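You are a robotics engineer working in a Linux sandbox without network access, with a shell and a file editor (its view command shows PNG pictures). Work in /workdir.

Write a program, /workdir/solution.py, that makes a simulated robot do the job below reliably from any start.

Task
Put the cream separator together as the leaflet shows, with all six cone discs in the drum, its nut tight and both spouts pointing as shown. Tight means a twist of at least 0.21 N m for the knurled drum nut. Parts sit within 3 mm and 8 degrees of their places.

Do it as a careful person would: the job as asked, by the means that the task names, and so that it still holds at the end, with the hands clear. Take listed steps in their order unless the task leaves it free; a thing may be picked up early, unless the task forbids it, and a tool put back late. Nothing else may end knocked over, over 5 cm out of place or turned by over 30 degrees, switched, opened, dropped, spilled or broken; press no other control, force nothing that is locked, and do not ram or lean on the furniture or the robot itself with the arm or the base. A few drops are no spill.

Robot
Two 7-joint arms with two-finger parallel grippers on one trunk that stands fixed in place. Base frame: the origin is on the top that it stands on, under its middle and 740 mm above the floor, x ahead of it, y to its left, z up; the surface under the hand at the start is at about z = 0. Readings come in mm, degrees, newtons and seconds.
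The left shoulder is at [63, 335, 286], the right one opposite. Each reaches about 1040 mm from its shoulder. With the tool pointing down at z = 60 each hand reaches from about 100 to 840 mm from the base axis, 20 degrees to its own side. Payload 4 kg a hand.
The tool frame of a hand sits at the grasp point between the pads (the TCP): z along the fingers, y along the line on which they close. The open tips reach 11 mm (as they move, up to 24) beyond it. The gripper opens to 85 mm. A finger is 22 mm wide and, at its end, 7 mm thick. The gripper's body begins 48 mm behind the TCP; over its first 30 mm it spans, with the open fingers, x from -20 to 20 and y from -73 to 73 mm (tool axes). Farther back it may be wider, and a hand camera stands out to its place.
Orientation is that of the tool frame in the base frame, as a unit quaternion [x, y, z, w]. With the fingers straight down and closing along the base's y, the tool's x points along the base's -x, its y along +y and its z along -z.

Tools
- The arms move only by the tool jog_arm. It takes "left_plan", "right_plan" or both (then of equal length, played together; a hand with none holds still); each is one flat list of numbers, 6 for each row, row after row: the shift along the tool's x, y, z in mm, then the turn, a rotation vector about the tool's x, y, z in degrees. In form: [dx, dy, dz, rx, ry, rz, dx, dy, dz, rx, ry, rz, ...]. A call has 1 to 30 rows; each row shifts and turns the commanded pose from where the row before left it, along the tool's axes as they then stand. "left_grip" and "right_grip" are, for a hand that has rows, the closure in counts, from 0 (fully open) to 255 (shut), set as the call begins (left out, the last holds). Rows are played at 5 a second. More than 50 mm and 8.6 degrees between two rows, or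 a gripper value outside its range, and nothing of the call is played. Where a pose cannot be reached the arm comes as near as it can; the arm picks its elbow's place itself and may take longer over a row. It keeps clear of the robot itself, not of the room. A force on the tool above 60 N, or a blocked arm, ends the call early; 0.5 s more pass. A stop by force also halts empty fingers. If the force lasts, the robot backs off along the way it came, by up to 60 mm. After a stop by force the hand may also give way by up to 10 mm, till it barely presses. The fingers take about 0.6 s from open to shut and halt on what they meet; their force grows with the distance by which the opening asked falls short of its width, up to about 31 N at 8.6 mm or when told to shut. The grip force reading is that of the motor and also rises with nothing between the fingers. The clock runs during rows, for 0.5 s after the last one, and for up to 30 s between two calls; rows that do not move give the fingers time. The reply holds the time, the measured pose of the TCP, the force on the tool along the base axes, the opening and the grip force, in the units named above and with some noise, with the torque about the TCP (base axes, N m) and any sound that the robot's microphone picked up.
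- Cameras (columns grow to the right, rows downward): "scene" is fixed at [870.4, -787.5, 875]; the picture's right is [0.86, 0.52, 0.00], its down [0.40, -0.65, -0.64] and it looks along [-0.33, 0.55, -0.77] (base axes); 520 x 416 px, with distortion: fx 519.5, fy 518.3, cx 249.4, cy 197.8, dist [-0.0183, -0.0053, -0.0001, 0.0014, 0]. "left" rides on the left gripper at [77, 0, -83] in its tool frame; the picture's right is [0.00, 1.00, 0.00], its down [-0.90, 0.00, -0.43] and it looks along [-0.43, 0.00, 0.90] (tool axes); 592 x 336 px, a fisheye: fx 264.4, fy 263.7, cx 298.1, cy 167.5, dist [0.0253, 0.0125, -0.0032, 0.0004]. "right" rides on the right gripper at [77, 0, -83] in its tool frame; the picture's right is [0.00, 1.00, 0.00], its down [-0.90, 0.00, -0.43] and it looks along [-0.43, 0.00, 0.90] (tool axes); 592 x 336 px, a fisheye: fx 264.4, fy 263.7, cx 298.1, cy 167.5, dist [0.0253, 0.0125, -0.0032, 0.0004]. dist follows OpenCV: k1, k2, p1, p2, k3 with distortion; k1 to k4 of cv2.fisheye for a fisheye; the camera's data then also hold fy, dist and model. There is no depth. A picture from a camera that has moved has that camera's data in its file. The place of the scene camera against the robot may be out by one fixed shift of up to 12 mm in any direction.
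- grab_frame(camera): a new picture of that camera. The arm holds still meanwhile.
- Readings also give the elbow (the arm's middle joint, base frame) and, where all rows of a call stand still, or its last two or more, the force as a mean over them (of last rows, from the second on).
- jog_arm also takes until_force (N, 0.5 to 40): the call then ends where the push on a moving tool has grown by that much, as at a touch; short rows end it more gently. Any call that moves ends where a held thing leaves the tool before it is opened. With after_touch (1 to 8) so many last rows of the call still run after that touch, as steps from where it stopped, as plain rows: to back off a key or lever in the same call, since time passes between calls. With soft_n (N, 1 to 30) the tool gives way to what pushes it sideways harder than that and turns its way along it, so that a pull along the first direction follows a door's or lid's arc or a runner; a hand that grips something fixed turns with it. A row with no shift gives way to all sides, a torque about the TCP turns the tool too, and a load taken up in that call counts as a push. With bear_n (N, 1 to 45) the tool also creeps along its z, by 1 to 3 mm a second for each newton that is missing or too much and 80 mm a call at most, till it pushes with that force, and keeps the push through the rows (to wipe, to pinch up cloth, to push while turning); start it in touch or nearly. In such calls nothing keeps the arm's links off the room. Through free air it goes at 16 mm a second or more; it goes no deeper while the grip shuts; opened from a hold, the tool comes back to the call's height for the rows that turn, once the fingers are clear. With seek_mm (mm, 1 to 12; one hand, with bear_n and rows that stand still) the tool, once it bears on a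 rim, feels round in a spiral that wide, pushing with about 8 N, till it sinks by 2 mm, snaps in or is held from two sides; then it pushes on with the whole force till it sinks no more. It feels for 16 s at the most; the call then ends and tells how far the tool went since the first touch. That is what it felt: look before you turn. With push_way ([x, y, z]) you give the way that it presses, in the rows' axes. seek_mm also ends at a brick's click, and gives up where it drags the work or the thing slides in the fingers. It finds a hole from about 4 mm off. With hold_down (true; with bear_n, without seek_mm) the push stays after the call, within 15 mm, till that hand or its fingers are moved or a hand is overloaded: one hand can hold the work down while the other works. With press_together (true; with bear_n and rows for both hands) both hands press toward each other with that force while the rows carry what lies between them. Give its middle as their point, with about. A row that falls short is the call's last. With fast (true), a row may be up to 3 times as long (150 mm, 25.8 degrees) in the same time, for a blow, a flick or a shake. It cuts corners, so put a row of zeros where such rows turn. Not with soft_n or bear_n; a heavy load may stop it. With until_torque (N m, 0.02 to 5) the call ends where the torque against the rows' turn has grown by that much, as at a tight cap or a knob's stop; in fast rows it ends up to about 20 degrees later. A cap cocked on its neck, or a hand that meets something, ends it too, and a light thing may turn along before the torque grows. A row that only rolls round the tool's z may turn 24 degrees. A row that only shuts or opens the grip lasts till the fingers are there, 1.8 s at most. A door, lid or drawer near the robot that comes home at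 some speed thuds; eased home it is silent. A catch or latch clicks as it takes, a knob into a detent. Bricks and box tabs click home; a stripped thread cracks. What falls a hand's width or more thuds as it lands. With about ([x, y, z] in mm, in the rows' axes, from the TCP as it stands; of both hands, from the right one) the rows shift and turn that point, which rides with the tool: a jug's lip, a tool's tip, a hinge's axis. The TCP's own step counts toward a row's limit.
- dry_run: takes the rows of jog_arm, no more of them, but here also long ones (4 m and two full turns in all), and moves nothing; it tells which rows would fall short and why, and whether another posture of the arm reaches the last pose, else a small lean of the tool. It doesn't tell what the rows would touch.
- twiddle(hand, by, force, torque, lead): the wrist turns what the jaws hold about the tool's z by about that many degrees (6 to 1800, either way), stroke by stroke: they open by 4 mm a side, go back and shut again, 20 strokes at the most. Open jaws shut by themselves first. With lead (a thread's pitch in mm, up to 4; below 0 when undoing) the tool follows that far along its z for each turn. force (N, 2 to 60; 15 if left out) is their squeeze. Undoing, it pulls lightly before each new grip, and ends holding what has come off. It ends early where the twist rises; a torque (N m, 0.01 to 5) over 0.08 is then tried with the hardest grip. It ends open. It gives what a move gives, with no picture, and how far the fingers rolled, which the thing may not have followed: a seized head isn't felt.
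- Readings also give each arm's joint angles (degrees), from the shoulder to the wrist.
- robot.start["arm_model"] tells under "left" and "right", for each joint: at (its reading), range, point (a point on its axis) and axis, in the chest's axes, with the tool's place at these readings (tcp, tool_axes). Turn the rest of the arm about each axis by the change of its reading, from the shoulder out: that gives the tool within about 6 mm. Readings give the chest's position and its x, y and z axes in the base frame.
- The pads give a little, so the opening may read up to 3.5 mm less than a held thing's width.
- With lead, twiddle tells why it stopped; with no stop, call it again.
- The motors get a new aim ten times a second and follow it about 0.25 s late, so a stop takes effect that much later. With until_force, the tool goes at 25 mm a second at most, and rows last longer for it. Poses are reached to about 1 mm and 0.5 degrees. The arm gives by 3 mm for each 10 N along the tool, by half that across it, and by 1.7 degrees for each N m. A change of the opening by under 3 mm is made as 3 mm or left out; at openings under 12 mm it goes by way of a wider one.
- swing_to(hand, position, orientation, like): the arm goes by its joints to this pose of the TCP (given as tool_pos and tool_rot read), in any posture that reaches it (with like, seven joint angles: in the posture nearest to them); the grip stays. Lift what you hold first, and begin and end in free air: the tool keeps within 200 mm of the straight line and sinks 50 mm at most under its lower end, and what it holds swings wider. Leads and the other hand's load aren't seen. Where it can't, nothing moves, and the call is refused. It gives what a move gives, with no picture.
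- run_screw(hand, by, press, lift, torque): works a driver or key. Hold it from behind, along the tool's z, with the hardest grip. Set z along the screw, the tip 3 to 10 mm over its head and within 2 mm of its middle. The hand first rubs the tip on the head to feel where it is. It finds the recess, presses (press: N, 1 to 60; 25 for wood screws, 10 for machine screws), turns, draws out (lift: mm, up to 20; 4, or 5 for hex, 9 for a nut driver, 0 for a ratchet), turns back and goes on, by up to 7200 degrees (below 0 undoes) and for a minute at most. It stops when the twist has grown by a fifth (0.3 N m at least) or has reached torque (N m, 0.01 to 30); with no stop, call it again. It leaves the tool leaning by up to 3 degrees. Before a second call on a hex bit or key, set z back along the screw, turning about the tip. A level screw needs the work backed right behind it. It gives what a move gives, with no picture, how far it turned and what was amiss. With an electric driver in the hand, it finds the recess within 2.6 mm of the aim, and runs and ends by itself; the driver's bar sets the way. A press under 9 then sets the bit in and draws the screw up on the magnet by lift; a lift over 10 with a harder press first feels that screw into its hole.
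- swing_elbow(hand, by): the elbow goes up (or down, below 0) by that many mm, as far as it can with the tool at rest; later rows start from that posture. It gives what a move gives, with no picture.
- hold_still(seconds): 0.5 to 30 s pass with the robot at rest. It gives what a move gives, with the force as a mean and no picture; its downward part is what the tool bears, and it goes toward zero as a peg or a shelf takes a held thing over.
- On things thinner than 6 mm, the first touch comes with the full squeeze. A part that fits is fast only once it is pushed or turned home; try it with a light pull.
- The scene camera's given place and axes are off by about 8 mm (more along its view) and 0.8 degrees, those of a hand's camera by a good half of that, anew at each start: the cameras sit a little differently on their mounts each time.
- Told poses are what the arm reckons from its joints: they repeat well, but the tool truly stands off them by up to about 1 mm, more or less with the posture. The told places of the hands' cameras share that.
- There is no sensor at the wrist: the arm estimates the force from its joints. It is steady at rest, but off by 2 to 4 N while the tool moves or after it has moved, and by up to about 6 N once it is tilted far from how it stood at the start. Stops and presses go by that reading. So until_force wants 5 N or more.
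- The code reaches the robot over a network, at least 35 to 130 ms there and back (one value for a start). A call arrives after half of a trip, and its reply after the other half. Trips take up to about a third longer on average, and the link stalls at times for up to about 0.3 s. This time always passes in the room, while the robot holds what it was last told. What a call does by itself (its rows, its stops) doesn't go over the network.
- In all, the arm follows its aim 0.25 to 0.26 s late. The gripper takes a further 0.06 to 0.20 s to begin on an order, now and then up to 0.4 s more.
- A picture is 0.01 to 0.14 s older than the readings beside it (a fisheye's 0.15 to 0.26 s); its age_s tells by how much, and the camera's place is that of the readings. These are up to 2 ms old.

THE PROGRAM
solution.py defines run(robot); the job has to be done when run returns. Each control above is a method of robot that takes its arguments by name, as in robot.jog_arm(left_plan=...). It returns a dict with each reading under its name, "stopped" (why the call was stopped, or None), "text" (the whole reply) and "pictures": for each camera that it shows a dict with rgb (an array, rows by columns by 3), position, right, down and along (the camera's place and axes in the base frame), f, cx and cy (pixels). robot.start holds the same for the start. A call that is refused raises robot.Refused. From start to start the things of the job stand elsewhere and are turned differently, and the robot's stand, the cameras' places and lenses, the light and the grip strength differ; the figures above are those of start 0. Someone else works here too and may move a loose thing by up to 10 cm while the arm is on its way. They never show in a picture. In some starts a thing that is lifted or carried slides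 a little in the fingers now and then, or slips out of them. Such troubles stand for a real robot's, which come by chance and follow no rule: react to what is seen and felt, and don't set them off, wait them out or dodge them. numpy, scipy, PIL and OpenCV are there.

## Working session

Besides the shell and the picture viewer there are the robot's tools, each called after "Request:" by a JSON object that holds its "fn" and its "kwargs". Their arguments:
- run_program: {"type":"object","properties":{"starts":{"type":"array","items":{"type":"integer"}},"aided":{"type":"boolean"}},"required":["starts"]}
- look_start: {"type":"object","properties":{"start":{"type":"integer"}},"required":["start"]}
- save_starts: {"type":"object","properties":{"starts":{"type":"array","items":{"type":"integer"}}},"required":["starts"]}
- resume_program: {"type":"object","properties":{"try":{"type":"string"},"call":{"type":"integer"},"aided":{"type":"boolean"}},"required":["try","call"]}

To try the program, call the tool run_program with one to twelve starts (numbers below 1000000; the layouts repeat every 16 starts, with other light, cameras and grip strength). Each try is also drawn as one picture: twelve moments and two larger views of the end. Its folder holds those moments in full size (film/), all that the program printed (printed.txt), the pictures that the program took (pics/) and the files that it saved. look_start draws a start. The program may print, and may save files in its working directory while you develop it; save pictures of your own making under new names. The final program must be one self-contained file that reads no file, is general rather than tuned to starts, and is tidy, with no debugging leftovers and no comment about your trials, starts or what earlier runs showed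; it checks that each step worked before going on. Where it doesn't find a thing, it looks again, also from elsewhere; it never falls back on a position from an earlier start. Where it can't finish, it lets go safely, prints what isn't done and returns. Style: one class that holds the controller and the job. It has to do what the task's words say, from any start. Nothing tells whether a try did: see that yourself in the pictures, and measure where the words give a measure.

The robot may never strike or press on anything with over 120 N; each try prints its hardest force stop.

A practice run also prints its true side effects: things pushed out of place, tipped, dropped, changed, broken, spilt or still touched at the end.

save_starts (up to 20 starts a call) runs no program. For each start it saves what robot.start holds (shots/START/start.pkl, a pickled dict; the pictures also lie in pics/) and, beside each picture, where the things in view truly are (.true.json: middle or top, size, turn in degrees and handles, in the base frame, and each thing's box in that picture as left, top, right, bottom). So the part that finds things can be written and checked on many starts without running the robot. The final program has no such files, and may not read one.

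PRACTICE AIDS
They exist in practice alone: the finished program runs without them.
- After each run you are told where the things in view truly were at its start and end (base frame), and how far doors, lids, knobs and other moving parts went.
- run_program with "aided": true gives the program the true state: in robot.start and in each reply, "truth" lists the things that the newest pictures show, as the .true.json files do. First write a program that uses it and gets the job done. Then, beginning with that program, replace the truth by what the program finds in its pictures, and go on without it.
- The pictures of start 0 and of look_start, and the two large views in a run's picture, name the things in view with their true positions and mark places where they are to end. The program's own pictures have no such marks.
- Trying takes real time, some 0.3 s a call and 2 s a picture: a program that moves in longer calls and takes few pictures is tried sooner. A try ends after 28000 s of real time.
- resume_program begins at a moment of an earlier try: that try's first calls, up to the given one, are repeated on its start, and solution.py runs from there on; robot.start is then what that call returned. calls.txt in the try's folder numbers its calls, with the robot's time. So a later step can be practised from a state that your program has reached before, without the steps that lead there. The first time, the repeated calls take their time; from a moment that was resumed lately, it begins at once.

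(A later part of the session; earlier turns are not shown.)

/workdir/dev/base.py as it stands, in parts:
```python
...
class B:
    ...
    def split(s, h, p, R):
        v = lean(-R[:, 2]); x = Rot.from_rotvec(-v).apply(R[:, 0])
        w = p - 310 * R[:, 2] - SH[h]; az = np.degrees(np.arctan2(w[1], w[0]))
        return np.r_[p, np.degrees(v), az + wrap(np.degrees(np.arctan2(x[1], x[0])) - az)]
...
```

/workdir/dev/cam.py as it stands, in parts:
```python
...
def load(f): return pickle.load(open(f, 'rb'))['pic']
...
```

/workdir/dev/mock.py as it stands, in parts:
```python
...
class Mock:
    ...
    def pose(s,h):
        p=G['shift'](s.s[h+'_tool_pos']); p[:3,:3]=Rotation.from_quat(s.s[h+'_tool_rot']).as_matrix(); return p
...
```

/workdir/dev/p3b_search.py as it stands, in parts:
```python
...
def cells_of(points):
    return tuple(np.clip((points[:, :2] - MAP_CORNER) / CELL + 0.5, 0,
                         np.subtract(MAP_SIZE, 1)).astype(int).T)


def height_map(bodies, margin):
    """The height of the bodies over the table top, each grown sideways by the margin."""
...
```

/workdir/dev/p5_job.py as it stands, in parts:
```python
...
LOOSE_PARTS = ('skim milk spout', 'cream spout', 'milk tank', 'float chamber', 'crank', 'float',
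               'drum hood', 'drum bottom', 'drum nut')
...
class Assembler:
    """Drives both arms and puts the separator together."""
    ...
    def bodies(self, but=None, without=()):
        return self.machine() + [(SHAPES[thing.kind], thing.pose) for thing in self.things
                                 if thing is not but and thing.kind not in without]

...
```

```bash
cd /workdir/dev; cat p3_vision.py p3b_search.py
```

```text
# ---------------------------------------------------------------------------------- pictures

def project(view, points):
    local = apply(inverse(view.pose), points)
    k = view.distortion
    if view.fisheye:
        radius = np.hypot(local[..., 0], local[..., 1]) + 1e-9
        angle = np.arctan2(radius, local[..., 2])
        scale = angle * np.polyval([*k[::-1], 1], np.minimum(angle, 1.5) ** 2) / radius
    else:
        scale = 1 / np.maximum(local[..., 2], 1)
        squared = np.minimum((local[..., :2] ** 2).sum(-1) * scale ** 2, 1)
        scale = scale * np.polyval([k[4], k[1], k[0], 1], squared)
    return local[..., :2] * scale[..., None] * view.focal + view.centre


def in_picture(view, pixels, margin=3):
    rows, columns = view.image.shape[:2]
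    within = ((pixels >= margin) & (pixels < (columns - margin, rows - margin))).all(-1)
    return within & (np.linalg.norm(pixels - view.centre, axis=-1) < 290 - margin)


def sample(image, pixels):
    """The image's values at an array of pixels with two leading dimensions."""
    return cv2.remap(image, pixels.astype(np.float32), None, cv2.INTER_LINEAR,
                     borderMode=cv2.BORDER_REPLICATE)


def edge_strength(view, pixels, normals):
    """How clear an edge runs across the normals at these pixels: its contrast and 0 to 1."""
    gx, gy = (sample(gradient, pixels) for gradient in view.gradients)
    nx, ny = normals[:, None, :1], normals[:, None, 1:]
    across = np.linalg.norm(gx * nx + gy * ny, axis=2)
    excess = np.maximum(across - np.linalg.norm(gx * ny - gy * nx, axis=2), 0) ** 2
    return across, excess / (excess + 6 ** 2)


def traced(view, shape, pose, others=()):
    """The visible outline: its points, their pixels, and the outline's normals in the picture."""
    points, directions = outline(shape, pose, view.pose[:3, 3], [*others, *view.hand_bodies])
    pixels = project(view, points)
    tangents = project(view, points + directions * 0.5) - pixels
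    keep = in_picture(view, pixels)
    return points[keep], pixels[keep], unit(tangents[keep])[:, ::-1] * (1, -1)


def edges_near(view, shape, pose, reach, others=()):
    """For each outline point, the edges within reach pixels to either side of it."""
    points, pixels, normals = traced(view, shape, pose, others)
    if not len(points):
        return None
    steps = np.arange(-reach - 0.5, reach + 0.6, 0.5)
    contrast, strength = edge_strength(view, pixels[:, None] + steps[:, None] * normals[:, None],
                                       normals)
    left, middle, right = contrast[:, :-2], contrast[:, 1:-1], contrast[:, 2:]
    peak = (middle > left) & (middle >= right)
    offsets = steps[1:-1] + peak * 0.25 * (right - left) / np.maximum(2 * middle - left - right, 1e-6)
    moved = project(view, points[:, None] + 0.1 * np.eye(3)) - pixels[:, None]
    return SimpleNamespace(points=points, offsets=offsets, strength=strength[:, 1:-1] * peak,
                           slope=10 * (moved * normals[:, None]).sum(2))


def motion_rows(edges, frame):
    """How each point's offset follows a small shift along a frame's axes and a turn about them."""
    turning = np.radians(np.cross(edges.points - frame[:3, 3], edges.slope))
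    return np.hstack([edges.slope @ frame[:3, :3], turning @ frame[:3, :3]])


def motion(step):
    return shift(step[:3]) @ turn(step[3:6])


def align(rows, edges, reach, spread, wanted):
    """The step that lays the outline on its edges, drawn toward wanted within spread."""
    offsets = np.vstack([e.offsets for e in edges])
    strength = np.vstack([e.strength for e in edges])
    prior = np.diag(1 / np.square(spread))
    step = np.zeros(rows.shape[1])
    for width in np.geomspace(max(reach / 2, 0.7), 0.7, 8):
        miss = offsets - (rows @ step)[:, None]
        weights = strength * np.exp(-0.5 * (miss / width) ** 2)
        total = weights.sum(1)
        aim = (weights * offsets).sum(1) / (total + 1e-9)
        weighted = rows.T * total / (total + 0.3) / (2 + width) ** 2
        step = np.linalg.solve(weighted @ rows + prior, weighted @ aim + prior @ wanted)
    support = (strength * np.exp(-0.5 * (offsets - (rows @ step)[:, None]) ** 2 / 0.8 ** 2)).max(1)
    return step, support


def refine(views, shape, pose, spread, others=(), reaches=(5, 3, 2), frame=None):
    """The pose that fits the views best, and the share of its outline that lies on edges.

    spread tells how far it is likely to be off: along the frame's x, y, z and about them.
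    """
    frame = shift(apply(pose, shape[0].middle)) if frame is None else frame
    within, moved, score = inverse(frame) @ pose, np.zeros(6), 0.0
    for reach in reaches:
        edges = [e for e in (edges_near(v, shape, pose, reach, others) for v in views) if e]
        if sum(len(e.points) for e in edges) < 15:
            return pose, 0.0
        rows = np.vstack([motion_rows(e, frame @ shift(moved[:3])) for e in edges])
        step, support = align(rows, edges, reach, spread, -moved)
        moved += step
        pose, score = frame @ motion(moved) @ within, support.mean()
    return pose, score


def slide(views, shape, pose, offsets, others=()):
    """How well the outline lies on edges when it is shifted by each of the offsets."""
    total, count = np.zeros(len(offsets)), 0
    for view in views:
        points, _, normals = traced(view, shape, pose, others)
        every = max(1, len(points) // 120)
        points, normals = points[::every], normals[::every]
        if len(points):
            pixels = project(view, points[:, None] + offsets)
            total += (edge_strength(view, pixels, normals)[1] * in_picture(view, pixels)).sum(0)
            count += len(points)
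    return total / max(count, 30)


CAMERA_PITCH = 25.5
MOUNT = shift(77, 0, -83) @ turn(-Y * CAMERA_PITCH) @ turn(Z * 90)


def make_view(picture, camera_pose, tool=None, opening=85):
    image = cv2.GaussianBlur(picture['rgb'].astype(np.float32), (0, 0), 0.7)
    return SimpleNamespace(
        wood=np.median(tones(image[60:190:4, 120:470:4]), axis=(0, 1)),
        image=image, pose=camera_pose, tool=tool, opening=opening,
        gradients=[cv2.Sobel(image, -1, dx, 1 - dx, scale=1 / 8) for dx in (1, 0)],
        focal=np.array([picture['f'], picture['fy']]), centre=np.array([picture['cx'], picture['cy']]),
        distortion=np.array(picture['dist']), fisheye=picture['model'] == 'fisheye',
        hand_bodies=[] if tool is None else fingers(tool, opening) + fingers(tool, opening, KNUCKLE))


def told_pose(picture):
    pose = shift(picture['position'])
    axes = np.array([picture['right'], picture['down'], picture['along']]).T
    pose[:3, :3] = Rotation.from_matrix(axes).as_matrix()
    return pose



def without_hand(view):
    return SimpleNamespace(**{**vars(view), 'hand_bodies': []})


def mount_from_pads(views):
    """The hand camera's mount, roughly: the finger pads are at known places in the tool."""
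    offsets = grid((9, 0.75), (9, 0.75), (20, 2))
    scores = sum(slide([without_hand(view)], *pad, offsets @ view.pose[:3, :3].T)
                 for view in views for pad in fingers(view.tool, view.opening))
    return MOUNT @ shift(-offsets[scores.argmax()])


def calibrate(views, stand, mount):
    """The hand camera's mount and the stand's pose, from views at several wrist angles."""
    spread = (3, 3, 6, 0.35, 0.35, 0.2, 20, 20, 0.3, 0.03, 0.03, 10)
    height = stand[2, 3]
    for reach in (5, 3, 2, 2):
        rows, edges = [], []
        for view in views:
            view.pose = view.tool @ mount
            sights = [(without_hand(view), *pad, 0) for pad in fingers(view.tool, view.opening)]
            for source, shape, pose, loose in [*sights, (view, SHAPES['stand'], stand, 1)]:
                found = edges_near(source, shape, pose, reach)
                if found:
                    edges.append(found)
                    rows.append(np.hstack([-motion_rows(found, view.pose),
                                           loose * motion_rows(found, stand)]))
        off = inverse(mount) @ MOUNT
        wanted = np.r_[off[:3, 3], rotation_vector(off), 0, 0, height - stand[2, 3], 0, 0, 0]
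        step, support = align(np.vstack(rows), edges, reach, spread, wanted)
        mount, stand = mount @ motion(step[:6]), stand @ motion(step[6:])
    return mount, stand, support.mean()

# ---------------------------------------------------------------------------------- searching

DIRECTIONS = 8
PAINTS = ('red', 'blue', 'yellow', 'black', 'pale')
FLAT, TIPPED = (4, 4, 0.3, 0.03, 0.03, 5), (4, 4, 1.5, 3, 3, 5)
CELL, MAP_CORNER, MAP_SIZE = 2, np.array([130, -760]), (340, 710)


def cells_of(points):
    return tuple(np.clip((points[:, :2] - MAP_CORNER) / CELL + 0.5, 0,
                         np.subtract(MAP_SIZE, 1)).astype(int).T)


def height_map(bodies, margin):
    """The height of the bodies over the table top, each grown sideways by the margin."""
    heights = np.zeros(MAP_SIZE, np.float32)
    for shape, pose in bodies:
        points = apply(pose, skin_of(shape))
        np.maximum.at(heights, cells_of(points), points[:, 2])
    size = 2 * round(margin / CELL) + 1
    return cv2.dilate(heights, cv2.getStructuringElement(cv2.MORPH_ELLIPSE, (size, size)))


def headroom(heights, tool, points):
    """How far the points, which ride with the tool, stay above everything beneath them."""
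    points = apply(tool, points)
    return (points[:, 2] - heights[cells_of(points)]).min()


def tones(image):
    """Redness, blueness and brightness on a scale that the exposure only shifts."""
    red, green, blue = np.moveaxis(np.log(image + 8), -1, 0)
    return np.stack([red - green, blue - green, (red + green + blue) / 3], -1)


def paint_shares(view, colours):
    """How much these colours look like each of the paints, against the wood round them."""
    red, blue, bright = np.moveaxis(tones(colours) - view.wood, -1, 0)
    shares = [np.minimum(red - 0.08, blue + red + 0.05 - 0.15) / 0.15,
              np.minimum(blue - 0.15, -red - 0.1) / 0.1,
              np.minimum((-blue - 0.08) / 0.15, (0.15 - red) / 0.1),
              np.minimum((-bright - 0.45) / 0.4, (0.4 - np.abs(red)) / 0.2),
              np.minimum(blue - 0.04, 0.02 - red) / 0.07 * (bright > -0.1) * (red > -0.2)]
    return np.clip(shares, 0, 1)


def hand_mask(view):
    """Which pixels show the room rather than the camera's own hand."""
    mask = np.ones(view.image.shape[:2], np.uint8)
    for shape, pose in view.hand_bodies:
        pixels = project(view, apply(pose, skin_of(shape))).astype(np.int32)
        cv2.fillConvexPoly(mask, cv2.convexHull(pixels), 0)
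    return cv2.erode(mask, np.ones((15, 15), np.uint8))


def layers_of(views):
    """A function that gives, for a height, maps of the edges and paints that would lie there."""
    xs, ys = (corner + CELL * np.arange(size) for corner, size in zip(MAP_CORNER, MAP_SIZE))
    masks = [hand_mask(view) for view in views]
    angles = np.arange(DIRECTIONS)[:, None, None] * np.float32(2 * np.pi / DIRECTIONS)

    @functools.cache
    def layer(height):
        total = np.zeros((DIRECTIONS + len(PAINTS), len(xs), len(ys)), np.float32)
        weights = np.full(total.shape[1:], 0.01, np.float32)
        for view, mask in zip(views, masks):
            near = slice(*np.searchsorted(ys, view.pose[1, 3] + np.array([-330, 330])))
            if near.stop - near.start < 3:
                continue
            points = np.stack(np.meshgrid(xs, ys[near], [height], indexing='ij'), -1)[:, :, 0]
            pixels = project(view, points)
            weight = unit(view.pose[:3, 3] - points)[..., 2] ** 4
            weight *= in_picture(view, pixels) * sample(mask, pixels)
            plan = sample(view.image, pixels)
            gx, gy = (cv2.Sobel(plan, -1, 1 - k, k, scale=1 / 8) for k in (1, 0))
            xx, yy, xy = ((a * b).sum(2) for a, b in ((gx, gx), (gy, gy), (gx, gy)))
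            across = np.sqrt(np.abs((xx + yy) / 2 + (xx - yy) / 2 * np.cos(angles) + xy * np.sin(angles)))
            excess = np.maximum(across - np.roll(across, DIRECTIONS // 2, axis=0), 0) ** 2
            edges = [e - cv2.blur(e, (11, 11)) for e in excess / (excess + 8 ** 2)]
            total[:, :, near] += weight * np.concatenate([edges, paint_shares(view, plan)])
            weights[:, near] += weight
        return (total / weights * 100).astype(np.int8)

    return layer


def painted(shape, pose, eye, others=()):
    """Points on a shape's coloured faces that the eye sees, and the numbers of their paints."""
    points, paints = [np.zeros((0, 3))], []
    for piece in shape:
        if piece.paint in PAINTS:
            spots, normals = surface(piece, pose, 150)
            spots = spots[(unit(eye - spots) * normals).sum(1) > 0.3]
            points.append(spots[~hidden(spots, eye, [(shape, pose), *others])][:25])
            paints += [PAINTS.index(piece.paint)] * len(points[-1])
    return np.vstack(points), np.array(paints, int)


def candidates(layer, shape, attitudes, free, count=4):
    """The likeliest poses of a shape in the free cells of the map.

    Each attitude is a pose at the origin and the yaws by which it is tried.
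    """
    rows, columns = MAP_SIZE
    best, which, poses = np.full(MAP_SIZE, -1, np.float32), np.zeros(MAP_SIZE, int), []
    for rest, yaws in attitudes:
        eye = apply(rest, shape[0].middle) + 3000 * Z
        edges, directions = (
            np.vstack([a[::len(a) // 70 + 1] for a in arrays])
            for arrays in zip(*(outline([piece], rest, eye, [(shape, rest)]) for piece in shape)))
        spots, paints = painted(shape, rest, eye)
        for yaw in yaws:
            normals = np.round((bearing(directions.T) + yaw + 90) / 180 * DIRECTIONS).astype(int)
            score = np.zeros(MAP_SIZE, np.float32)
            for points, maps, weight in ((edges, normals % DIRECTIONS, 1),
                                         (spots, paints + DIRECTIONS, 0.2)):
                total = np.zeros(MAP_SIZE, np.int16)
                cells = np.round(apply(turn(Z * yaw), points) / (CELL, CELL, 5)).astype(int)
                for (i, j, level), k in zip(cells, maps):
                    part = layer(5 * level)[k, max(i, 0):rows + min(i, 0), max(j, 0):columns + min(j, 0)]
                    total[max(-i, 0):rows - max(i, 0), max(-j, 0):columns - max(j, 0)] += part
                score += total * np.float32(weight / max(len(points), 1))
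            which[score > best] = len(poses)
            best = np.maximum(best, score)
            poses.append(turn(Z * yaw) @ rest)
    best[~free] = -1
    for _ in range(count):
        row, column = (int(c) for c in np.unravel_index(best.argmax(), MAP_SIZE))
        yield shift(*(MAP_CORNER + (row * CELL, column * CELL)), 0) @ poses[which[row, column]]
        cv2.circle(best, (column, row), 6, -1, -1)


def paint_match(views, shape, pose, others=()):
    """The share of a shape's coloured faces that show their paint in the views."""
    shares = []
    for view in views:
        points, paints = painted(shape, pose, view.pose[:3, 3], [*others, *view.hand_bodies])
        pixels = project(view, points)
        seen = in_picture(view, pixels)
        if seen.any():
            colours = sample(view.image, pixels[None, seen])[0]
            shares += list(paint_shares(view, colours)[paints[seen], np.arange(seen.sum())])
    return np.mean(shares) if shares else 0.0


def own_up(pose):
    """The direction of that axis of a thing which points upward."""
    axis = np.abs(pose[2, :3]).argmax()
    return pose[:3, axis] * np.sign(pose[2, axis])


def attitudes(kind):
    """The ways in which a thing may stand on the table or on a board, as candidates wants them."""
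    level, all_round = np.eye(4), range(0, 360, 6)
    if kind in FIXTURES:
        return [(level, all_round if kind == 'stand' else np.arange(-15, 15.1, 1.5))]
    skin = skin_of(SHAPES[kind])

    def resting(pose, floor):
        return raised(pose, floor - apply(pose, skin)[:, 2].min())

    if kind == 'crank' or 'spout' in kind:
        return [(resting(turn(X * 90 * (kind == 'crank')), floor), all_round) for floor in (0, 10)]
    foot = np.hypot(*skin[skin[:, 2] < 0.1, :2].T).max()
    tilts = np.degrees(np.arcsin(np.minimum(10 / foot / np.array([2.6, 1.8, 1.25]), 0.55)))
    return [*((resting(level, floor), [0]) for floor in (0, 10)),
            *((resting(turn(Y * tilt), 0), range(0, 360, 45)) for tilt in tilts)]


def rests(shape, pose, ground):
    """The ways in which a shape can rest about there: as given, level, or over a board's edge."""
    skin = skin_of(shape)
    pivot = apply(pose, skin.mean(0))

    def lowered(attitude):
        return raised(attitude, -headroom(ground, attitude, skin))

    level = lowered(turn(swing(own_up(pose), Z), pivot) @ pose)
    found = [pose] + [level] * bool(np.abs(level - pose).max() > 0.6 or is_tipped(pose))
    points = apply(level, skin)
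    borne = points[:, 2] < ground[cells_of(points)] + 6
    if points[:, 2].min() > 0.5 and not ground[cells_of(points)].all():
        away = unit((pivot - points[borne].mean(0)) * (1, 1, 0))
        for tilt in range(2, 40, 2):
            tipped = lowered(turn(np.cross(Z, away) * tilt, pivot) @ level)
            if apply(tipped, skin)[:, 2].min() < 0.5:
                return [*found, tipped]
    return found


def is_tipped(pose):
    return angle_between(own_up(pose), Z) > 1


def nearest_views(views, pose):
    return sorted(views, key=lambda view: np.linalg.norm((view.pose - pose)[:2, 3]))[:2]


def other_attitudes(views, kind, guess, others):
    """The three likeliest poses of a thing about where a guess has it, in whatever attitude."""
    shape, offsets = SHAPES[kind], grid((15, 1.5), (15, 1.5), (0, 1))
    middle = skin_of(shape).mean(0)
    poses = [turn(Z * yaw) @ rest for rest, yaws in attitudes(kind) for yaw in yaws]
    poses = [shift((apply(guess, middle) - apply(pose, middle)) * (1, 1, 0)) @ pose for pose in poses]
    poses = sorted(poses, key=lambda pose: np.linalg.norm(rotation_vector(inverse(guess) @ pose)))[:26]
    scores = np.array([slide(nearest_views(views, guess), shape, pose, offsets, others) for pose in poses])
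    return [shift(offsets[scores[k].argmax()]) @ poses[k] for k in np.argsort(-scores.max(1))[:3]]


def best_fit(views, kind, guesses, ground, others):
    """The pose near one of the guesses in which a thing fits the views best, and its score."""
    shape, fits = SHAPES[kind], []
    for guess in guesses:
        nearest = nearest_views(views, guess)
        for pose in [guess] if kind in FIXTURES else rests(shape, guess, ground):
            tipped = is_tipped(pose)
            pose, score = refine(nearest, shape, pose, TIPPED if tipped else FLAT, others, (4, 3, 2))
            if tipped:
                beneath = ground[cells_of(apply(pose, skin_of(shape) * 1.15))]
                score -= 0.03 if np.ptp(beneath) > 5 else 0.1
            fits.append((pose, score + 0.2 * paint_match(nearest, shape, pose, others)))
    return max(fits, key=lambda fit: fit[1])


def nudged(views, shape, pose, others, offsets, turns=((0, 0, 0),)):
    """The best of the poses that one of the turns about its origin and one of the offsets give."""
    poses = [turn(vector, pose[:3, 3]) @ pose for vector in turns]
    scores = np.array([slide(views, shape, turned, offsets, others) for turned in poses])
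    which, where = np.unravel_index(scores.argmax(), scores.shape)
    return shift(offsets[where]) @ poses[which]
```

```bash
cd /workdir/dev; cat p4_arm.py x_debug.py r_all.py mock.py pv.py t13.py
```

```text
# ---------------------------------------------------------------------------------- the arms

HANDS = ('right', 'left')
SIDE = {'right': -1, 'left': 1}
SHOULDER = {hand: np.array([62, 335 * SIDE[hand], 286.0]) for hand in HANDS}
UPPER_ARM, FOREARM, HAND = 421, 314, 310
FELL_SHORT = ('out of reach', 'would meet', 'was blocked', 'leant on')


def elbow_for(hand, tool):
    """The highest place of the elbow for a tool pose, and the wrist's place."""
    wrist = tool[:3, 3] - HAND * tool[:3, 2]
    span = wrist - SHOULDER[hand]
    length = np.linalg.norm(span)
    along = min((length ** 2 + UPPER_ARM ** 2 - FOREARM ** 2) / (2 * length), UPPER_ARM)
    upward = unit(Z - span * span[2] / length ** 2)
    return (SHOULDER[hand] + along * span / length + np.sqrt(UPPER_ARM ** 2 - along ** 2) * upward,
            wrist)


def slack(hand, tool):
    """How far the arm stays within its limits at a tool pose, roughly in degrees."""
    elbow, wrist = elbow_for(hand, tool)
    length = np.linalg.norm(wrist - SHOULDER[hand])
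    forearm = (wrist - elbow) @ tool[:3, :3]
    bend = angle_between(forearm, Z)
    twist = abs(bearing(forearm)) if tool[2, 2] < -0.75 else 0
    return min((724 - length) / 2, (length - 260) / 2, 113 - bend, bend - 12, 160 - twist)


def outward(hand, place):
    """The bearing of a place from the shoulder: the yaw at which the wrist is least twisted."""
    return bearing(place - SHOULDER[hand])


def straight_way(hand, start, goal, step):
    """Poses from start to goal, one for each row; the wrist turns the way round that it can."""
    def coordinates(tool):
        lean = swing(-Z, tool[:3, 2])
        middle = outward(hand, elbow_for(hand, tool)[1])
        yaw = bearing((turn(-lean) @ tool)[:3, 0])
        return np.r_[tool[:3, 3], lean, middle + wrap(yaw - middle)]

    first = coordinates(start)
    change = coordinates(goal) - first
    turning = np.linalg.norm(change[3:6]) + abs(change[6])
    count = max(1, int(np.ceil(max(np.linalg.norm(change[:3]) / step, turning / 8.2))))
    return [shift(c[:3]) @ turn(c[3:6]) @ pointing_down(c[6])
            for c in first + np.outer(np.arange(1, count + 1) / count, change)]


def rows_along(poses):
    return [np.r_[change[:3, 3], rotation_vector(change)]
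            for change in (inverse(a) @ b for a, b in zip(poses, poses[1:]))]


def rolls(angle):
    """Rows that turn the tool about its own axis."""
    count = int(abs(angle) // 20) + 1
    return [np.r_[0, 0, 0, 0, 0, angle / count]] * count


def arm_points(hand, tool):
    """Points along the underside of the upper arm and the forearm."""
    elbow, wrist = elbow_for(hand, tool)
    return np.vstack([np.linspace(SHOULDER[hand], elbow, 24)[4:], np.linspace(elbow, wrist, 12)]) - 58 * Z


def hand_points(opening):
    """Points all over the fingers, the gripper, its camera and the wrist, in the tool's frame."""
    tip, half = tip_reach(opening), opening / 2
    boxes = [((-11, half, tip - 12), (11, half + 7, tip), 5),
             ((-14, half, tip - 30), (14, half + 15, tip - 12), 9),
             ((-20, half, -48), (20, half + 28, tip - 30), 13),
             ((-20, 0, -78), (20, 50 + 0.27 * opening, -48), 14),
             ((40, 0, -100), (92, 15, -66), 15),
             ((-40, 0, -100), (40, 40, -78), 16), ((-44, 0, -310), (44, 44, -140), 30)]
    points = np.vstack([
        np.stack(np.meshgrid(*(np.linspace(a, b, int((b - a) / step) + 2) for a, b in zip(low, high))),
                 -1).reshape(-1, 3) for low, high, step in boxes])
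    return np.vstack([points, points * (1, -1, 1)])

import pickle, time as _time, traceback, sys
np.set_printoptions(suppress=True, linewidth=200, precision=2)
def fmt(p): return f'{p[:3,3].round(1)} z{(p[:3,2][:2]*57.3).round(1)} yaw {bearing(p[:3,0]):.1f}'
class Spy:
    """counts calls, logs the unusual lines of replies"""
    def __init__(s, robot, n=0): s.r, s.n, s.start, s.Refused = robot, n, robot.start, robot.Refused; s.truth = {}; s.last = robot.start
    def __getattr__(s, name):
        def call(**kw):
            try: L = getattr(s.r, name)(**kw)
            finally: s.n += 1
            s.last = L
            extra = [l for l in L['text'].split('\n') if l and not l.startswith(('left_', 'right_', 'chest', 'time', 'truth', 'hardest', 'stops so')) and 'joints allow' not in l]
            if extra and name != 'grab_frame': print(f'   ![{s.n}]', ' | '.join(extra).replace('the force on the tool changed by as much as was asked; the commanded pose now lies on the row\'s line, as far along as the tool got', 'touch')[:420])
            return L
        return call
_best_fit = best_fit
def best_fit(views, kind, *a):
    p, sc = _best_fit(views, kind, *a); print(f'  fit {kind} {sc:.2f}', fmt(p)); return p, sc
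class Dev(Assembler):
    tag = ''
    def look(s):
        v = super().look(); L = s.robot.last; hand = s.hand
        s.pname = f'p{s.robot.n:04d}_{hand[0]}_{s.tag}'.replace(' ', '_')
        pickle.dump(dict(pic=L['pictures'][hand], hand=hand, truth=L.get('truth'), read={k: x for k, x in s.state.items() if k not in ('pictures', 'truth')}, world=s.world()), open(s.pname + '.pkl', 'wb'))
        return v
    def world(s): return {k: x for k, x in vars(s).items() if k not in ('robot', 'state', 'view', 'fitted')} | {'count': len(s.fitted)}
    def snap(s, name):
        pickle.dump(s.world(), open(f'snap{s.robot.n}.pkl', 'wb')); print(f'== snap {s.robot.n} t={s.state["time"]} cpu={_time.process_time():.0f} {name}', flush=True)
    def restore(s, f):
        vars(s).update(pickle.load(open(f, 'rb'))); s.fitted = LEAFLET[:s.count]; s.robot.n = int(f.split('snap')[-1][:-4])
    def show(s, tag=''):
        L = s.state; h = s.hand
        print(f'  {tag} {h[0]} pos', L[h + '_tool_pos'], 'open', L[h + '_opening'], L[h + '_finger_force'], 'q', [int(x) for x in L[h + '_joint angles']], 'elb', round(L[h + '_elbow'][2] - elbow_for(h, s.tool(h))[0][2]), 'n', s.robot.n)
    def tru(s, name, near=None):
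        T = [t for t in s.robot.last.get('truth') or [] if name in t['name'] and (name != 'float' or t['name'] == name)]
        if near is not None: T = sorted(T, key=lambda t: np.linalg.norm(np.array(t['centre']) - near))[:1]
        return [f"T{t['centre']} y{t['yaw']} t{t['tilt']} z{t['foot_top_z']}" for t in T]
    def calibrate_camera(s):
        r = super().calibrate_camera(); d = inverse(MOUNT) @ s.mount[s.hand]; print(f'  cal {s.hand} {r:.2f}', d[:3, 3], rotation_vector(d), fmt(s.stand), s.tru('stand')); return r
    def survey(s): s.tag = 'survey'; super().survey(); s.snap('survey')
    def plan(s, step, thing):
        p = super().plan(step, thing); print(*((f'  plan {p.hand} merit {p.merit:.1f} wide {p.wide:.0f}', fmt(thing.pose @ p.grasp)) if p else ['  NO PLAN'])); return p
    def locate(s, step, thing):
        try: r = super().locate(step, thing); print(f'  moved {r:.1f}', end=''); return r
        finally: print('  loc', s.pname, s.tru(step.kind, thing.pose[:3, 3]))
    def pick(s, step): super().pick(step); s.show('picked')
    def sight_load(s, view, step):
        a = s.load.held; r = super().sight_load(view, step); d = s.load.held @ inverse(a)
        print(f'  held {r:.2f} d', (s.load.held - a)[:3, 3].round(1), rotation_vector(d).round(1), 'open', s.opening(), s.pname, s.tru(step.kind, s.tool()[:3, 3]), (view.tool @ s.load.held)[:3, 3].round(1)); return r
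    def sight_machine(s, view, others):
        b = s.stand; r = super().sight_machine(view, others); print(f'  stand {r:.2f} d', (s.stand - b)[:3, 3].round(1), f'yaw {bearing(s.stand[:3,0]):.1f}', s.tru('stand')); return r
    def push(s, goal, way, force):
        r = super().push(goal, way, force); print(f'  push short {r:.1f} off', (s.tool() - goal)[:3, 3].round(1), 'F', s.state[s.hand + '_force'], 'n', s.robot.n); return r
    def lift_ring(s, step):
        o = s.opening()
        try: super().lift_ring(step)
        finally: print('  ring', o, s.opening(), s.pname, s.tru('ring'))
    def check(s, step):
        r = super().check(step); print(f'  check {r[1]:.2f}', fmt(r[0]), s.pname, s.tru(step.kind, (s.stand @ step.seat)[:3, 3] + 8 * Z)); return r
    def fit(s, step):
        s.tag = step.kind; print('--', len(s.fitted), step.kind); super().fit(step); s.snap(step.kind)
    def recover(s, step):
        s.show('trouble'); print('   ', s.tru(step.kind, s.tool()[:3, 3])); s.snap('trouble'); super().recover(step)
def guarded(f, b):
    out = sys.stdout; sys.stdout = open('log.txt', 'w'); msg = 'finished'
    try: f()
    except Exception as e: traceback.print_exc(file=sys.stdout); msg = repr(e)[:200]; b.snap('error')
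    sys.stdout.close(); sys.stdout = out
    print(len(b.fitted), 'fitted;', msg, '; t', b.state['time'], [l.strip()[14:] for l in open('log.txt') if l.startswith('Trying')])
def run(robot):
    b = Dev(Spy(robot)); guarded(b.run, b)
"""kinematic stand-in: catches crashes only"""
import sys, os, pickle, glob, numpy as np
from scipy.spatial.transform import Rotation
G={}; exec(compile(open('/workdir/solution.py').read(),'solution.py','exec'),G)
S=int(sys.argv[1]); stand,things=pickle.load(open(f'/workdir/dev/world{S}.pkl','rb'))
class Mock:
    Refused=type('Refused',(Exception,),{})
    def __init__(s,d):
        s.s=pickle.load(open('/workdir/shots/4/start.pkl','rb')); s.pic={h:pickle.load(open(f'{d}/{h[0]}_over0.pkl','rb'))['pic'] for h in('left','right')}
        s.s.update(stopped=None,text=''); s.start=dict(s.s); s.rows=0
    def pose(s,h):
        p=G['shift'](s.s[h+'_tool_pos']); p[:3,:3]=Rotation.from_quat(s.s[h+'_tool_rot']).as_matrix(); return p
    def jog_arm(s,**k):
        for h in('left','right'):
            if h+'_plan' in k:
                p=s.pose(h); R=np.reshape(k[h+'_plan'],(-1,6)); assert len(R)<=30
                for r in R:
                    assert np.linalg.norm(r[:3])<=50 and (np.linalg.norm(r[3:])<=8.6 or np.linalg.norm(r[3:5])<1e-6 and abs(r[5])<=24),r
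                    p=p@G['motion'](r)
                    if G['slack'](h,p)<-2: print('SLACK',h,round(G['slack'](h,p)),p[:3,3].round())
                s.s[h+'_tool_pos']=list(p[:3,3]); s.s[h+'_tool_rot']=Rotation.from_matrix(p[:3,:3]).as_quat(); s.s['time']+=.2*len(R)+.6
                if h+'_grip' in k: s.s[h+'_opening']=85.3-.3345*k[h+'_grip'] if k[h+'_grip']<255 else G['LEAFLET'][len(B[0].fitted)].width; s.s[h+'_finger_force']=.5
        return dict(s.s,stopped=None)
    def grab_frame(s,camera):
        P=dict(s.pic[camera]); c=s.pose(camera)@G['MOUNT']; P.update(position=c[:3,3],right=c[:3,0],down=c[:3,1],along=c[:3,2],rgb=np.full_like(P['rgb'],128))
        return dict(s.s,pictures={camera:P})
    def swing_to(s,hand,position,orientation,**k): s.s[hand+'_tool_pos']=position; s.s[hand+'_tool_rot']=orientation; return dict(s.s)
    def twiddle(s,**k): return dict(s.s,stopped='rose to the torque')
    def __getattr__(s,n): return lambda **k: dict(s.s)
B=[]; A=G['Assembler']; init=A.__init__
A.__init__=lambda s,r:(init(s,r),B.append(s))[0]
G['mount_from_pads']=lambda v:G['MOUNT']; G['slide']=lambda v,sh,p,o,*a,**k:-np.linalg.norm(o,axis=1)
G['nudged']=lambda v,sh,p,*a,**k:G['raised'](p,8) if len(a[1])==7*7*19 else p
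G['refine']=lambda v,sh,p,*a,**k:(p,.6); G['calibrate']=lambda v,st,m:(m,st,.6)
G['candidates']=lambda l,sh,*a,**k:[stand if sh is G['SHAPES']['stand'] else [t.pose for t in things if G['SHAPES'][t.kind] is sh or t.kind=='rack' and sh is G['SHAPES']['full rack']][0]]
G['other_attitudes']=lambda v,k,g,o:[g]
os.makedirs('/tmp/mock',exist_ok=True); os.chdir('/tmp/mock'); G['run'](Mock('/workdir/runs/006_start4'))
"""pv.py run n1 n2 ...: saved pictures with the program's belief at that time (before the fit)"""
import sys, glob, pickle, os
exec(''.join(open('/workdir/dev/'+f).read() for f in ('p1_geom.py','p2_shapes.py','p3_vision.py','p3b_search.py','p4_arm.py','p5_job.py','x_debug.py')))
from prof import pack
def pload(f, mounts=None):
    d=pickle.load(open(f,'rb')); b=Dev.__new__(Dev); vars(b).update(d['world']); h=d['hand']; b.state=d['read']; b.fitted=LEAFLET[:b.count]
    tool=told_pose(d['pic'])@inverse(MOUNT); tool[:3,3]=d['read'][h+'_tool_pos']
    v=make_view(d['pic'],tool@(mounts or b.mount)[h],tool,d['read'][h+'_opening']); v.rgb=d['pic']['rgb']; v.name=os.path.basename(f)[:-4]; v.hand=h; v.truth=d['truth']
    return v,b
def draw(v,bodies,crop=(148,20,448,320),s=2.1,cols=None):
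    im=cv2.resize(v.rgb[crop[1]:crop[3],crop[0]:crop[2]],None,fx=s,fy=s,interpolation=cv2.INTER_CUBIC)
    for i,(sh,p) in enumerate(bodies):
        px=traced(v,sh,p,[b for j,b in enumerate(bodies) if j!=i and b[0][0].size<150])[1]
        for u in ((px-crop[:2]+0.5)*s-0.5): cv2.circle(im,tuple(np.round(u*8).astype(int)),7,(cols[i] if cols else (0,255,0)),-1,cv2.LINE_AA,3)
    cv2.putText(im,v.name,(2,14),0,0.5,(0,0,255),2); return im
def belief(v,b):
    B=b.bodies(); c=[(0,255,0)]*len(B)
    if b.load: B.append((SHAPES[b.load.kind],v.tool@b.load.held)); c.append((0,255,255))
    return B,c
def find(run,n): return glob.glob(f'/workdir/runs/{run}/p{int(n):04d}_*.pkl')[0]
def survey_of(run):
    """the first tour's views with calibrated mounts, and the world after the survey"""
    snaps=sorted(glob.glob(f'/workdir/runs/{run}/snap*.pkl'),key=lambda f:int(f.split('snap')[-1][:-4]))
    b=Assembler(SimpleNamespace(start={})); vars(b).update(pickle.load(open(snaps[0],'rb'))); b.fitted=[]
    return [pload(f,b.mount)[0] for f in sorted(glob.glob(f'/workdir/runs/{run}/p*.pkl'))[:7]],b
if __name__=='__main__':
    run=sys.argv[1]; ims=[]; full='full' in sys.argv; raw='raw' in sys.argv
    for a in sys.argv[2:]:
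        if a in('full','raw'): continue
        if ':' in a: run,a=a.split(':')
        v,b=pload(find(run,a)); B,c=belief(v,b)
        ims.append(draw(v,[] if raw else B,cols=c,**(dict(crop=(0,0,592,336),s=1.06) if full else {})))
    pack(ims,'/workdir/v/a.png')
"""offline: planning on stored worlds"""
import sys, time
from sv import *
exec(open('p5_job.py').read())
for s in map(int,sys.argv[1:]):
    b=Assembler(SimpleNamespace(start={})); b.stand,b.things=pickle.load(open(f'world{s}.pkl','rb')); t0=time.time(); out=[]
    for st in LEAFLET:
        th=b.known(st.kind)
        try:
            p=b.plan(st,th); t=th.pose@p.grasp; lean=angle_between(p.grasp[:3,2],-Z)
            out.append(f"{st.kind.split()[-1][:4] if 'spout' not in st.kind else st.kind[:4]}:{p.hand[0]}{p.merit:.0f}"+(f"/l{lean:.0f}" if lean>1 and st.kind not in('crank','milk tank') else '')+(f"/w{p.wide-st.width:.0f}" if p.wide<min(st.width+17,85) else ''))
            b.hand=p.hand
        except AttributeError as e: out.append(st.kind.upper()+'!!!')
        b.forget(th); b.fitted.append(st)
    print(s,b.stand[:2,3].round(),' '.join(out),round(time.time()-t0))
```

```bash
cd /workdir/runs; for s in 16 28 22; do echo == $s; grep -E "^-- |picked|trouble|reach|leant|posture" 033_start$s/log.txt | cut -c1-210 | grep -v "^-- . cone" | awk 'NR<=60' | sed 's/  */ /g' | head -48; done
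```

```text
== 16
-- 0 crank
 picked l pos [456.0, 30.4, 74.8] open 8.0 36.4 q [28, 57, -2, 64, -10, 83, -24] elb 0 n 47
-- 1 drum bottom
 picked r pos [412.4, -551.4, 115.4] open 15.9 36.7 q [-30, 30, 5, 105, -7, 47, 10] elb -2 n 61
-- 2 sealing ring
 picked r pos [500.6, -404.8, 81.9] open 56.0 0.0 q [-9, 35, 1, 104, -1, 40, -3] elb -1 n 88
 picked r pos [579.5, -319.0, 70.7] open 47.6 36.5 q [0, 43, -2, 88, 1, 48, -1] elb -1 n 102
 picked r pos [579.7, -404.3, 71.3] open 46.0 36.8 q [-8, 43, 0, 87, 0, 48, -5] elb -1 n 118
 picked r pos [581.3, -489.0, 71.8] open 45.6 36.9 q [-16, 45, 1, 83, -1, 51, 4] elb -2 n 133
 picked r pos [659.0, -318.5, 71.6] open 47.6 36.5 q [0, 52, -1, 69, 1, 58, -1] elb -2 n 147
 picked r pos [660.9, -403.0, 71.5] open 47.6 36.4 q [-8, 53, -2, 67, 2, 60, 6] elb -2 n 161
 picked r pos [661.3, -488.1, 71.4] open 46.0 36.8 q [-14, 54, 1, 63, -1, 61, 1] elb -2 n 175
-- 9 drum hood
 picked r pos [676.5, -171.3, 61.1] open 57.2 36.5 q [12, 58, -4, 57, 4, 64, -1] elb -2 n 188
-- 10 drum nut
 picked r pos [405.9, -143.6, 58.6] open 28.1 36.9 q [20, 33, -10, 115, 10, 31, -8] elb -2 n 203
-- 11 skim milk spout
 trouble r pos [661.5, 85.8, 112.7] open 84.8 0.1 q [36, 61, 4, 40, -3, 68, -5] elb 1 n 246
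== snap 246 t=488.1 cpu=39 trouble
-- 11 skim milk spout
 trouble r pos [622.1, 126.1, 114.1] open 85.2 0.0 q [38, 60, 0, 44, -1, 65, 5] elb 2 n 259
== snap 259 t=513.4 cpu=43 trouble
-- 11 skim milk spout
 trouble r pos [621.4, 126.5, 114.1] open 85.2 0.0 q [38, 60, 0, 44, -1, 65, 5] elb 2 n 261
== snap 261 t=514.8 cpu=43 trouble
-- 11 skim milk spout
 trouble r pos [598.3, 160.0, 114.7] open 85.2 0.2 q [40, 61, -2, 41, 1, 67, 5] elb 2 n 273
== snap 273 t=537.5 cpu=48 trouble
-- 11 skim milk spout
 picked r pos [597.6, 160.6, 121.5] open 77.5 36.6 q [41, 60, -2, 41, 1, 68, 3] elb 2 n 283
-- 12 cream spout
 picked r pos [554.6, 52.1, 92.4] open 78.8 36.2 q [39, 53, 4, 61, -3, 64, 0] elb 1 n 298
-- 13 float chamber
 picked l pos [664.1, 267.4, 93.2] open 78.8 36.4 q [-24, 67, -72, 79, 71, 72, -50] elb -129 n 312
-- 14 float
 picked r pos [494.3, -490.7, 80.8] open 12.0 37.0 q [-6, 37, 20, 101, -17, 44, 21] elb -7 n 329
-- 15 milk tank
 picked l pos [440.7, 243.9, 138.0] open 5.2 35.5 q [-39, 59, -89, 112, 60, 72, -53] elb -170 n 343
-- 16 tap
 picked r pos [419.4, -321.5, 143.9] open 22.0 36.8 q [13, 20, 15, 116, -7, 44, 6] elb -2 n 361
== 28
-- 0 crank
 picked l pos [435.0, 237.3, 75.7] open 8.0 33.2 q [22, 48, 20, 88, -17, 74, 4] elb -8 n 64
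-- 1 drum bottom
 picked r pos [574.0, -398.1, 114.0] open 15.6 33.2 q [0, 39, 13, 87, -10, 54, 16] elb -3 n 84
-- 2 sealing ring
 picked r pos [505.0, -220.6, 81.5] open 56.0 0.1 q [17, 36, 6, 101, -4, 42, 5] elb 0 n 117
 picked r pos [584.8, -135.3, 70.5] open 45.6 32.4 q [23, 47, 6, 80, -5, 52, 0] elb -1 n 132
 picked r pos [584.9, -220.9, 70.8] open 46.0 32.5 q [15, 44, 7, 85, -6, 49, 7] elb -1 n 146
 picked r pos [584.5, -305.0, 71.4] open 47.6 32.5 q [9, 43, 10, 88, -9, 48, 5] elb -2 n 159
 picked r pos [665.8, -135.1, 71.2] open 46.0 32.5 q [20, 56, 6, 58, -6, 64, 0] elb -1 n 172
 picked r pos [664.7, -219.6, 71.9] open 46.0 33.0 q [13, 53, 6, 65, -6, 61, 8] elb -2 n 186
 picked r pos [665.1, -305.7, 71.7] open 47.6 32.7 q [7, 52, 10, 67, -9, 60, 3] elb -3 n 199
-- 9 drum hood
 picked r pos [364.1, 94.1, 61.9] open 57.6 32.7 q [51, 44, -4, 88, 3, 47, 2] elb 1 n 213
-- 10 drum nut
 picked r pos [647.7, -22.7, 57.6] open 28.0 32.9 q [28, 61, 2, 50, -2, 68, 3] elb 0 n 228
-- 11 skim milk spout
 picked l pos [637.1, 299.6, 117.4] open 78.8 32.6 q [-23, 60, -60, 71, -128, -75, 144] elb -79 n 273
-- 12 cream spout
 picked l pos [532.4, 261.5, 91.5] open 78.8 32.6 q [-27, 55, -64, 96, -124, -65, 141] elb -95 n 287
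-- 13 float chamber
 picked l pos [684.0, 492.9, 88.2] open 78.8 32.3 q [-32, 81, -88, 36, -104, -101, 158] elb -115 n 303
-- 14 float
 picked r pos [455.0, -382.5, 71.7] open 12.0 33.3 q [-32, 37, -36, 113, 35, 39, -25] elb -24 n 319
-- 15 milk tank
 picked l pos [442.2, 541.4, 126.8] open 2.8 28.7 q [-75, 67, -90, 102, -115, -81, 124] elb -202 n 336
-- 16 tap
 picked l pos [422.6, -136.5, 143.1] open 21.2 32.5 q [24, 69, -81, 66, -112, -90, 135] elb -136 n 355
 ![356] left hand out of reach, approached as far as the arm can: row 8 (row 8: joint 6, 7 at its end (1 is at the shoulder); short by 18.0 mm and 0.0 degrees)
 trouble l pos [463.0, -75.7, 426.1] open 21.2 32.8 q [43, 44, -9, 17, -172, -117, 174] elb 4 n 356
== snap 356 t=622.5 cpu=63 trouble
-- 16 tap
 ![357] left hand out of reach, approached as far as the arm can: row 1 (row 1: joint 5, 6, 7 at its end (1 is at the shoulder); short by 14.0 mm and 0.0 degrees)
 trouble l pos [463.2, -74.9, 428.5] open 21.2 32.8 q [43, 44, -9, 16, -172, -118, 174] elb 3 n 357
== snap 357 t=623.3 cpu=63 trouble
-- 16 tap
 ![358] left hand out of reach, approached as far as the arm can: row 1 (row 1: joint 5, 6, 7 at its end (1 is at the shoulder); short by 11.0 mm and 0.0 degrees)
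 trouble l pos [461.6, -73.6, 431.7] open 21.2 32.3 q [43, 43, -9, 18, -172, -117, 174] elb 3 n 358
== snap 358 t=624.1 cpu=63 trouble
-- 16 tap
 ![359] left hand out of reach, approached as far as the arm can: row 1 (row 1: joint 5, 6, 7 at its end (1 is at the shoulder); short by 9.0 mm and 0.0 degrees)
 trouble l pos [461.1, -73.5, 433.8] open 21.2 32.2 q [43, 43, -9, 18, -172, -117, 174] elb 3 n 359
== snap 359 t=624.9 cpu=63 trouble
-- 16 tap
 ![360] left hand out of reach, approached as far as the arm can: row 1 (row 1: joint 5, 6, 7 at its end (1 is at the shoulder); short by 6.0 mm and 0.0 degrees)
 trouble l pos [459.8, -72.7, 437.2] open 21.2 33.0 q [43, 42, -9, 19, -172, -117, 173] elb 3 n 360
== snap 360 t=625.7 cpu=63 trouble
-- 16 tap
== 22
-- 0 crank
 picked l pos [431.1, 19.7, 75.1] open 7.9 20.1 q [28, 54, -4, 70, -11, 78, -29] elb 0 n 35
-- 1 drum bottom
 picked r pos [484.0, -521.3, 123.4] open 15.5 19.5 q [-18, 32, 8, 98, -5, 49, 0] elb -2 n 50
-- 2 sealing ring
 picked r pos [508.6, -420.4, 82.1] open 56.2 0.4 q [-8, 36, 4, 102, -3, 41, 1] elb -1 n 90
 picked r pos [585.3, -333.4, 71.3] open 47.5 19.7 q [0, 43, 0, 88, 0, 47, 2] elb -1 n 105
 picked r pos [588.7, -417.9, 71.8] open 46.1 19.5 q [-7, 44, 3, 85, -3, 50, 0] elb -2 n 119
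 picked r pos [590.1, -503.7, 71.2] open 46.1 19.6 q [-16, 47, 3, 80, -4, 52, 8] elb -2 n 132
 picked r pos [666.2, -332.1, 70.8] open 47.5 19.4 q [0, 52, 0, 67, 0, 59, 2] elb -2 n 148
 picked r pos [668.5, -417.3, 71.9] open 46.1 19.5 q [-6, 53, 3, 65, -3, 61, -3] elb -2 n 162
 picked r pos [670.9, -501.4, 72.0] open 45.7 19.5 q [-14, 56, 4, 59, -3, 64, 5] elb -4 n 175
-- 9 drum hood
 picked r pos [562.2, -636.4, 61.1] open 57.6 19.8 q [-27, 51, 8, 73, -8, 56, 7] elb -4 n 189
-- 10 drum nut
 picked r pos [472.1, -285.4, 69.2] open 26.6 20.1 q [15, 35, 14, 109, -14, 39, -76] elb -3 n 202
-- 11 skim milk spout
 picked r pos [629.7, 93.5, 118.8] open 78.1 19.5 q [37, 62, 3, 37, -2, 75, -2] elb 1 n 234
-- 12 cream spout
 picked r pos [526.6, 48.7, 91.7] open 78.8 20.0 q [41, 50, 4, 68, -4, 61, -3] elb 1 n 247
-- 13 float chamber
 trouble l pos [648.4, 320.1, 89.7] open 37.4 2.8 q [19, 49, 41, 84, -49, 57, 37] elb -33 n 263
== snap 263 t=594.3 cpu=36 trouble
-- 13 float chamber
 trouble l pos [644.4, 324.0, 88.9] open 69.5 0.7 q [19, 49, 41, 86, -50, 56, 38] elb -32 n 278
== snap 278 t=618.8 cpu=44 trouble
-- 13 float chamber
 trouble l pos [634.7, 327.7, 87.8] open 0.0 12.6 q [19, 47, 41, 89, -50, 53, 40] elb -32 n 291
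== snap 291 t=641.4 cpu=51 trouble
-- 13 float chamber
 trouble l pos [636.4, 330.9, 84.2] open 85.3 0.1 q [18, 48, 40, 89, -50, 52, 40] elb -31 n 304
== snap 304 t=660.7 cpu=54 trouble
-- 13 float chamber
 trouble l pos [636.4, 331.1, 84.0] open 85.3 0.2 q [17, 48, 40, 88, -50, 53, 41] elb -30 n 306
== snap 306 t=662.0 cpu=55 trouble
-- 13 float chamber
 trouble l pos [641.2, 275.8, 88.6] open 85.3 0.0 q [30, 49, 44, 87, -43, 50, 26] elb -36 n 317
== snap 317 t=682.3 cpu=61 trouble
```

```bash
cd /workdir/dev; cat sv.py t11.py; cat > wv.py <<'E'
"""top views of stored worlds"""
import sys
from sv import *
exec(open('p5_job.py').read())
ims=[]
for s in map(int,sys.argv[1:]):
    b=Assembler(SimpleNamespace(start={})); b.stand,b.things=pickle.load(open(f'world{s}.pkl','rb'))
    h=height_map(b.bodies(),2); im=cv2.applyColorMap(np.clip(np.sqrt(h)*18,0,255).astype(np.uint8),cv2.COLORMAP_JET)[::-1,::-1].copy()
    for t in b.things:
        if t.kind in LOOSE_PARTS:
            r,c=(int(a[0]) for a in cells_of(t.pose[None,:3,3])); cv2.putText(im,t.kind[:2]+t.kind.split()[-1][:2],(709-c-14,339-r),0,0.5,(255,255,255),1)
    cv2.putText(im,str(s),(3,20),0,0.7,(255,255,255),2); ims.append(cv2.resize(im,None,fx=.72,fy=.72,interpolation=cv2.INTER_AREA))
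while len(ims)%3: ims.append(0*ims[0])
cv2.imwrite('/workdir/v/a.png',np.vstack([np.hstack(ims[i:i+3]) for i in range(0,len(ims),3)]))
E
python3 wv.py 0 1 2 3 4 5 6 7 9 11 12 15
```

```text
from lab import *
np.set_printoptions(suppress=True,linewidth=200,precision=2)
M=pickle.load(open('/workdir/dev/mounts.pkl','rb'))
STARTS=[0,1,2,3,4,5,6,7,9,11,12,13,15]
def dir_of(s): return [d for d,h in M if d.rstrip('/').endswith(f'start{s}')][0]
def overs(s,cal=False):
    d=dir_of(s); return [lview(f,M[d,h][int(cal)]) for h in 'lr' for f in sorted(glob.glob(d+h+'_over*.pkl'))]
def truths(vs):
    T={}
    for v in vs:
        for t in v.truth: T[t['name'],tuple(np.round(np.array(t['centre'][:2])/8))]=t
    return list(T.values())
"""offline: survey's detection + planning on stored overviews"""
import sys, time
from sv import *
exec(open('p5_job.py').read()); exec(open('x_debug.py').read())
for s in map(int,sys.argv[1:]):
    print('START',s); t0=time.time()
    vs=overs(s,True); T=truths(vs); b=Assembler(SimpleNamespace(start={})); L=layers_of(vs)
    b.spot=lambda *a:b.sightings(*a)[0][0]; b.stand=b.spot(vs,L,'stand')
    for k in FIXTURES[1:]+LOOSE_PARTS:
        p=b.spot(vs,L,k); print('      ',[(t['centre'],t['tilt'],t['yaw']) for t in T if t['name']==k])
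        if p is None: print('MISSING',k); continue
        for name, offset in [('rack', shift(0, 0, 0)), *ON_RACK] if k == 'full rack' else [(k, np.eye(4))]: b.remember(name, p @ offset)
    print('cpu',time.time()-t0)
    pickle.dump((b.stand,b.things),open(f'world{s}.pkl','wb'))
```

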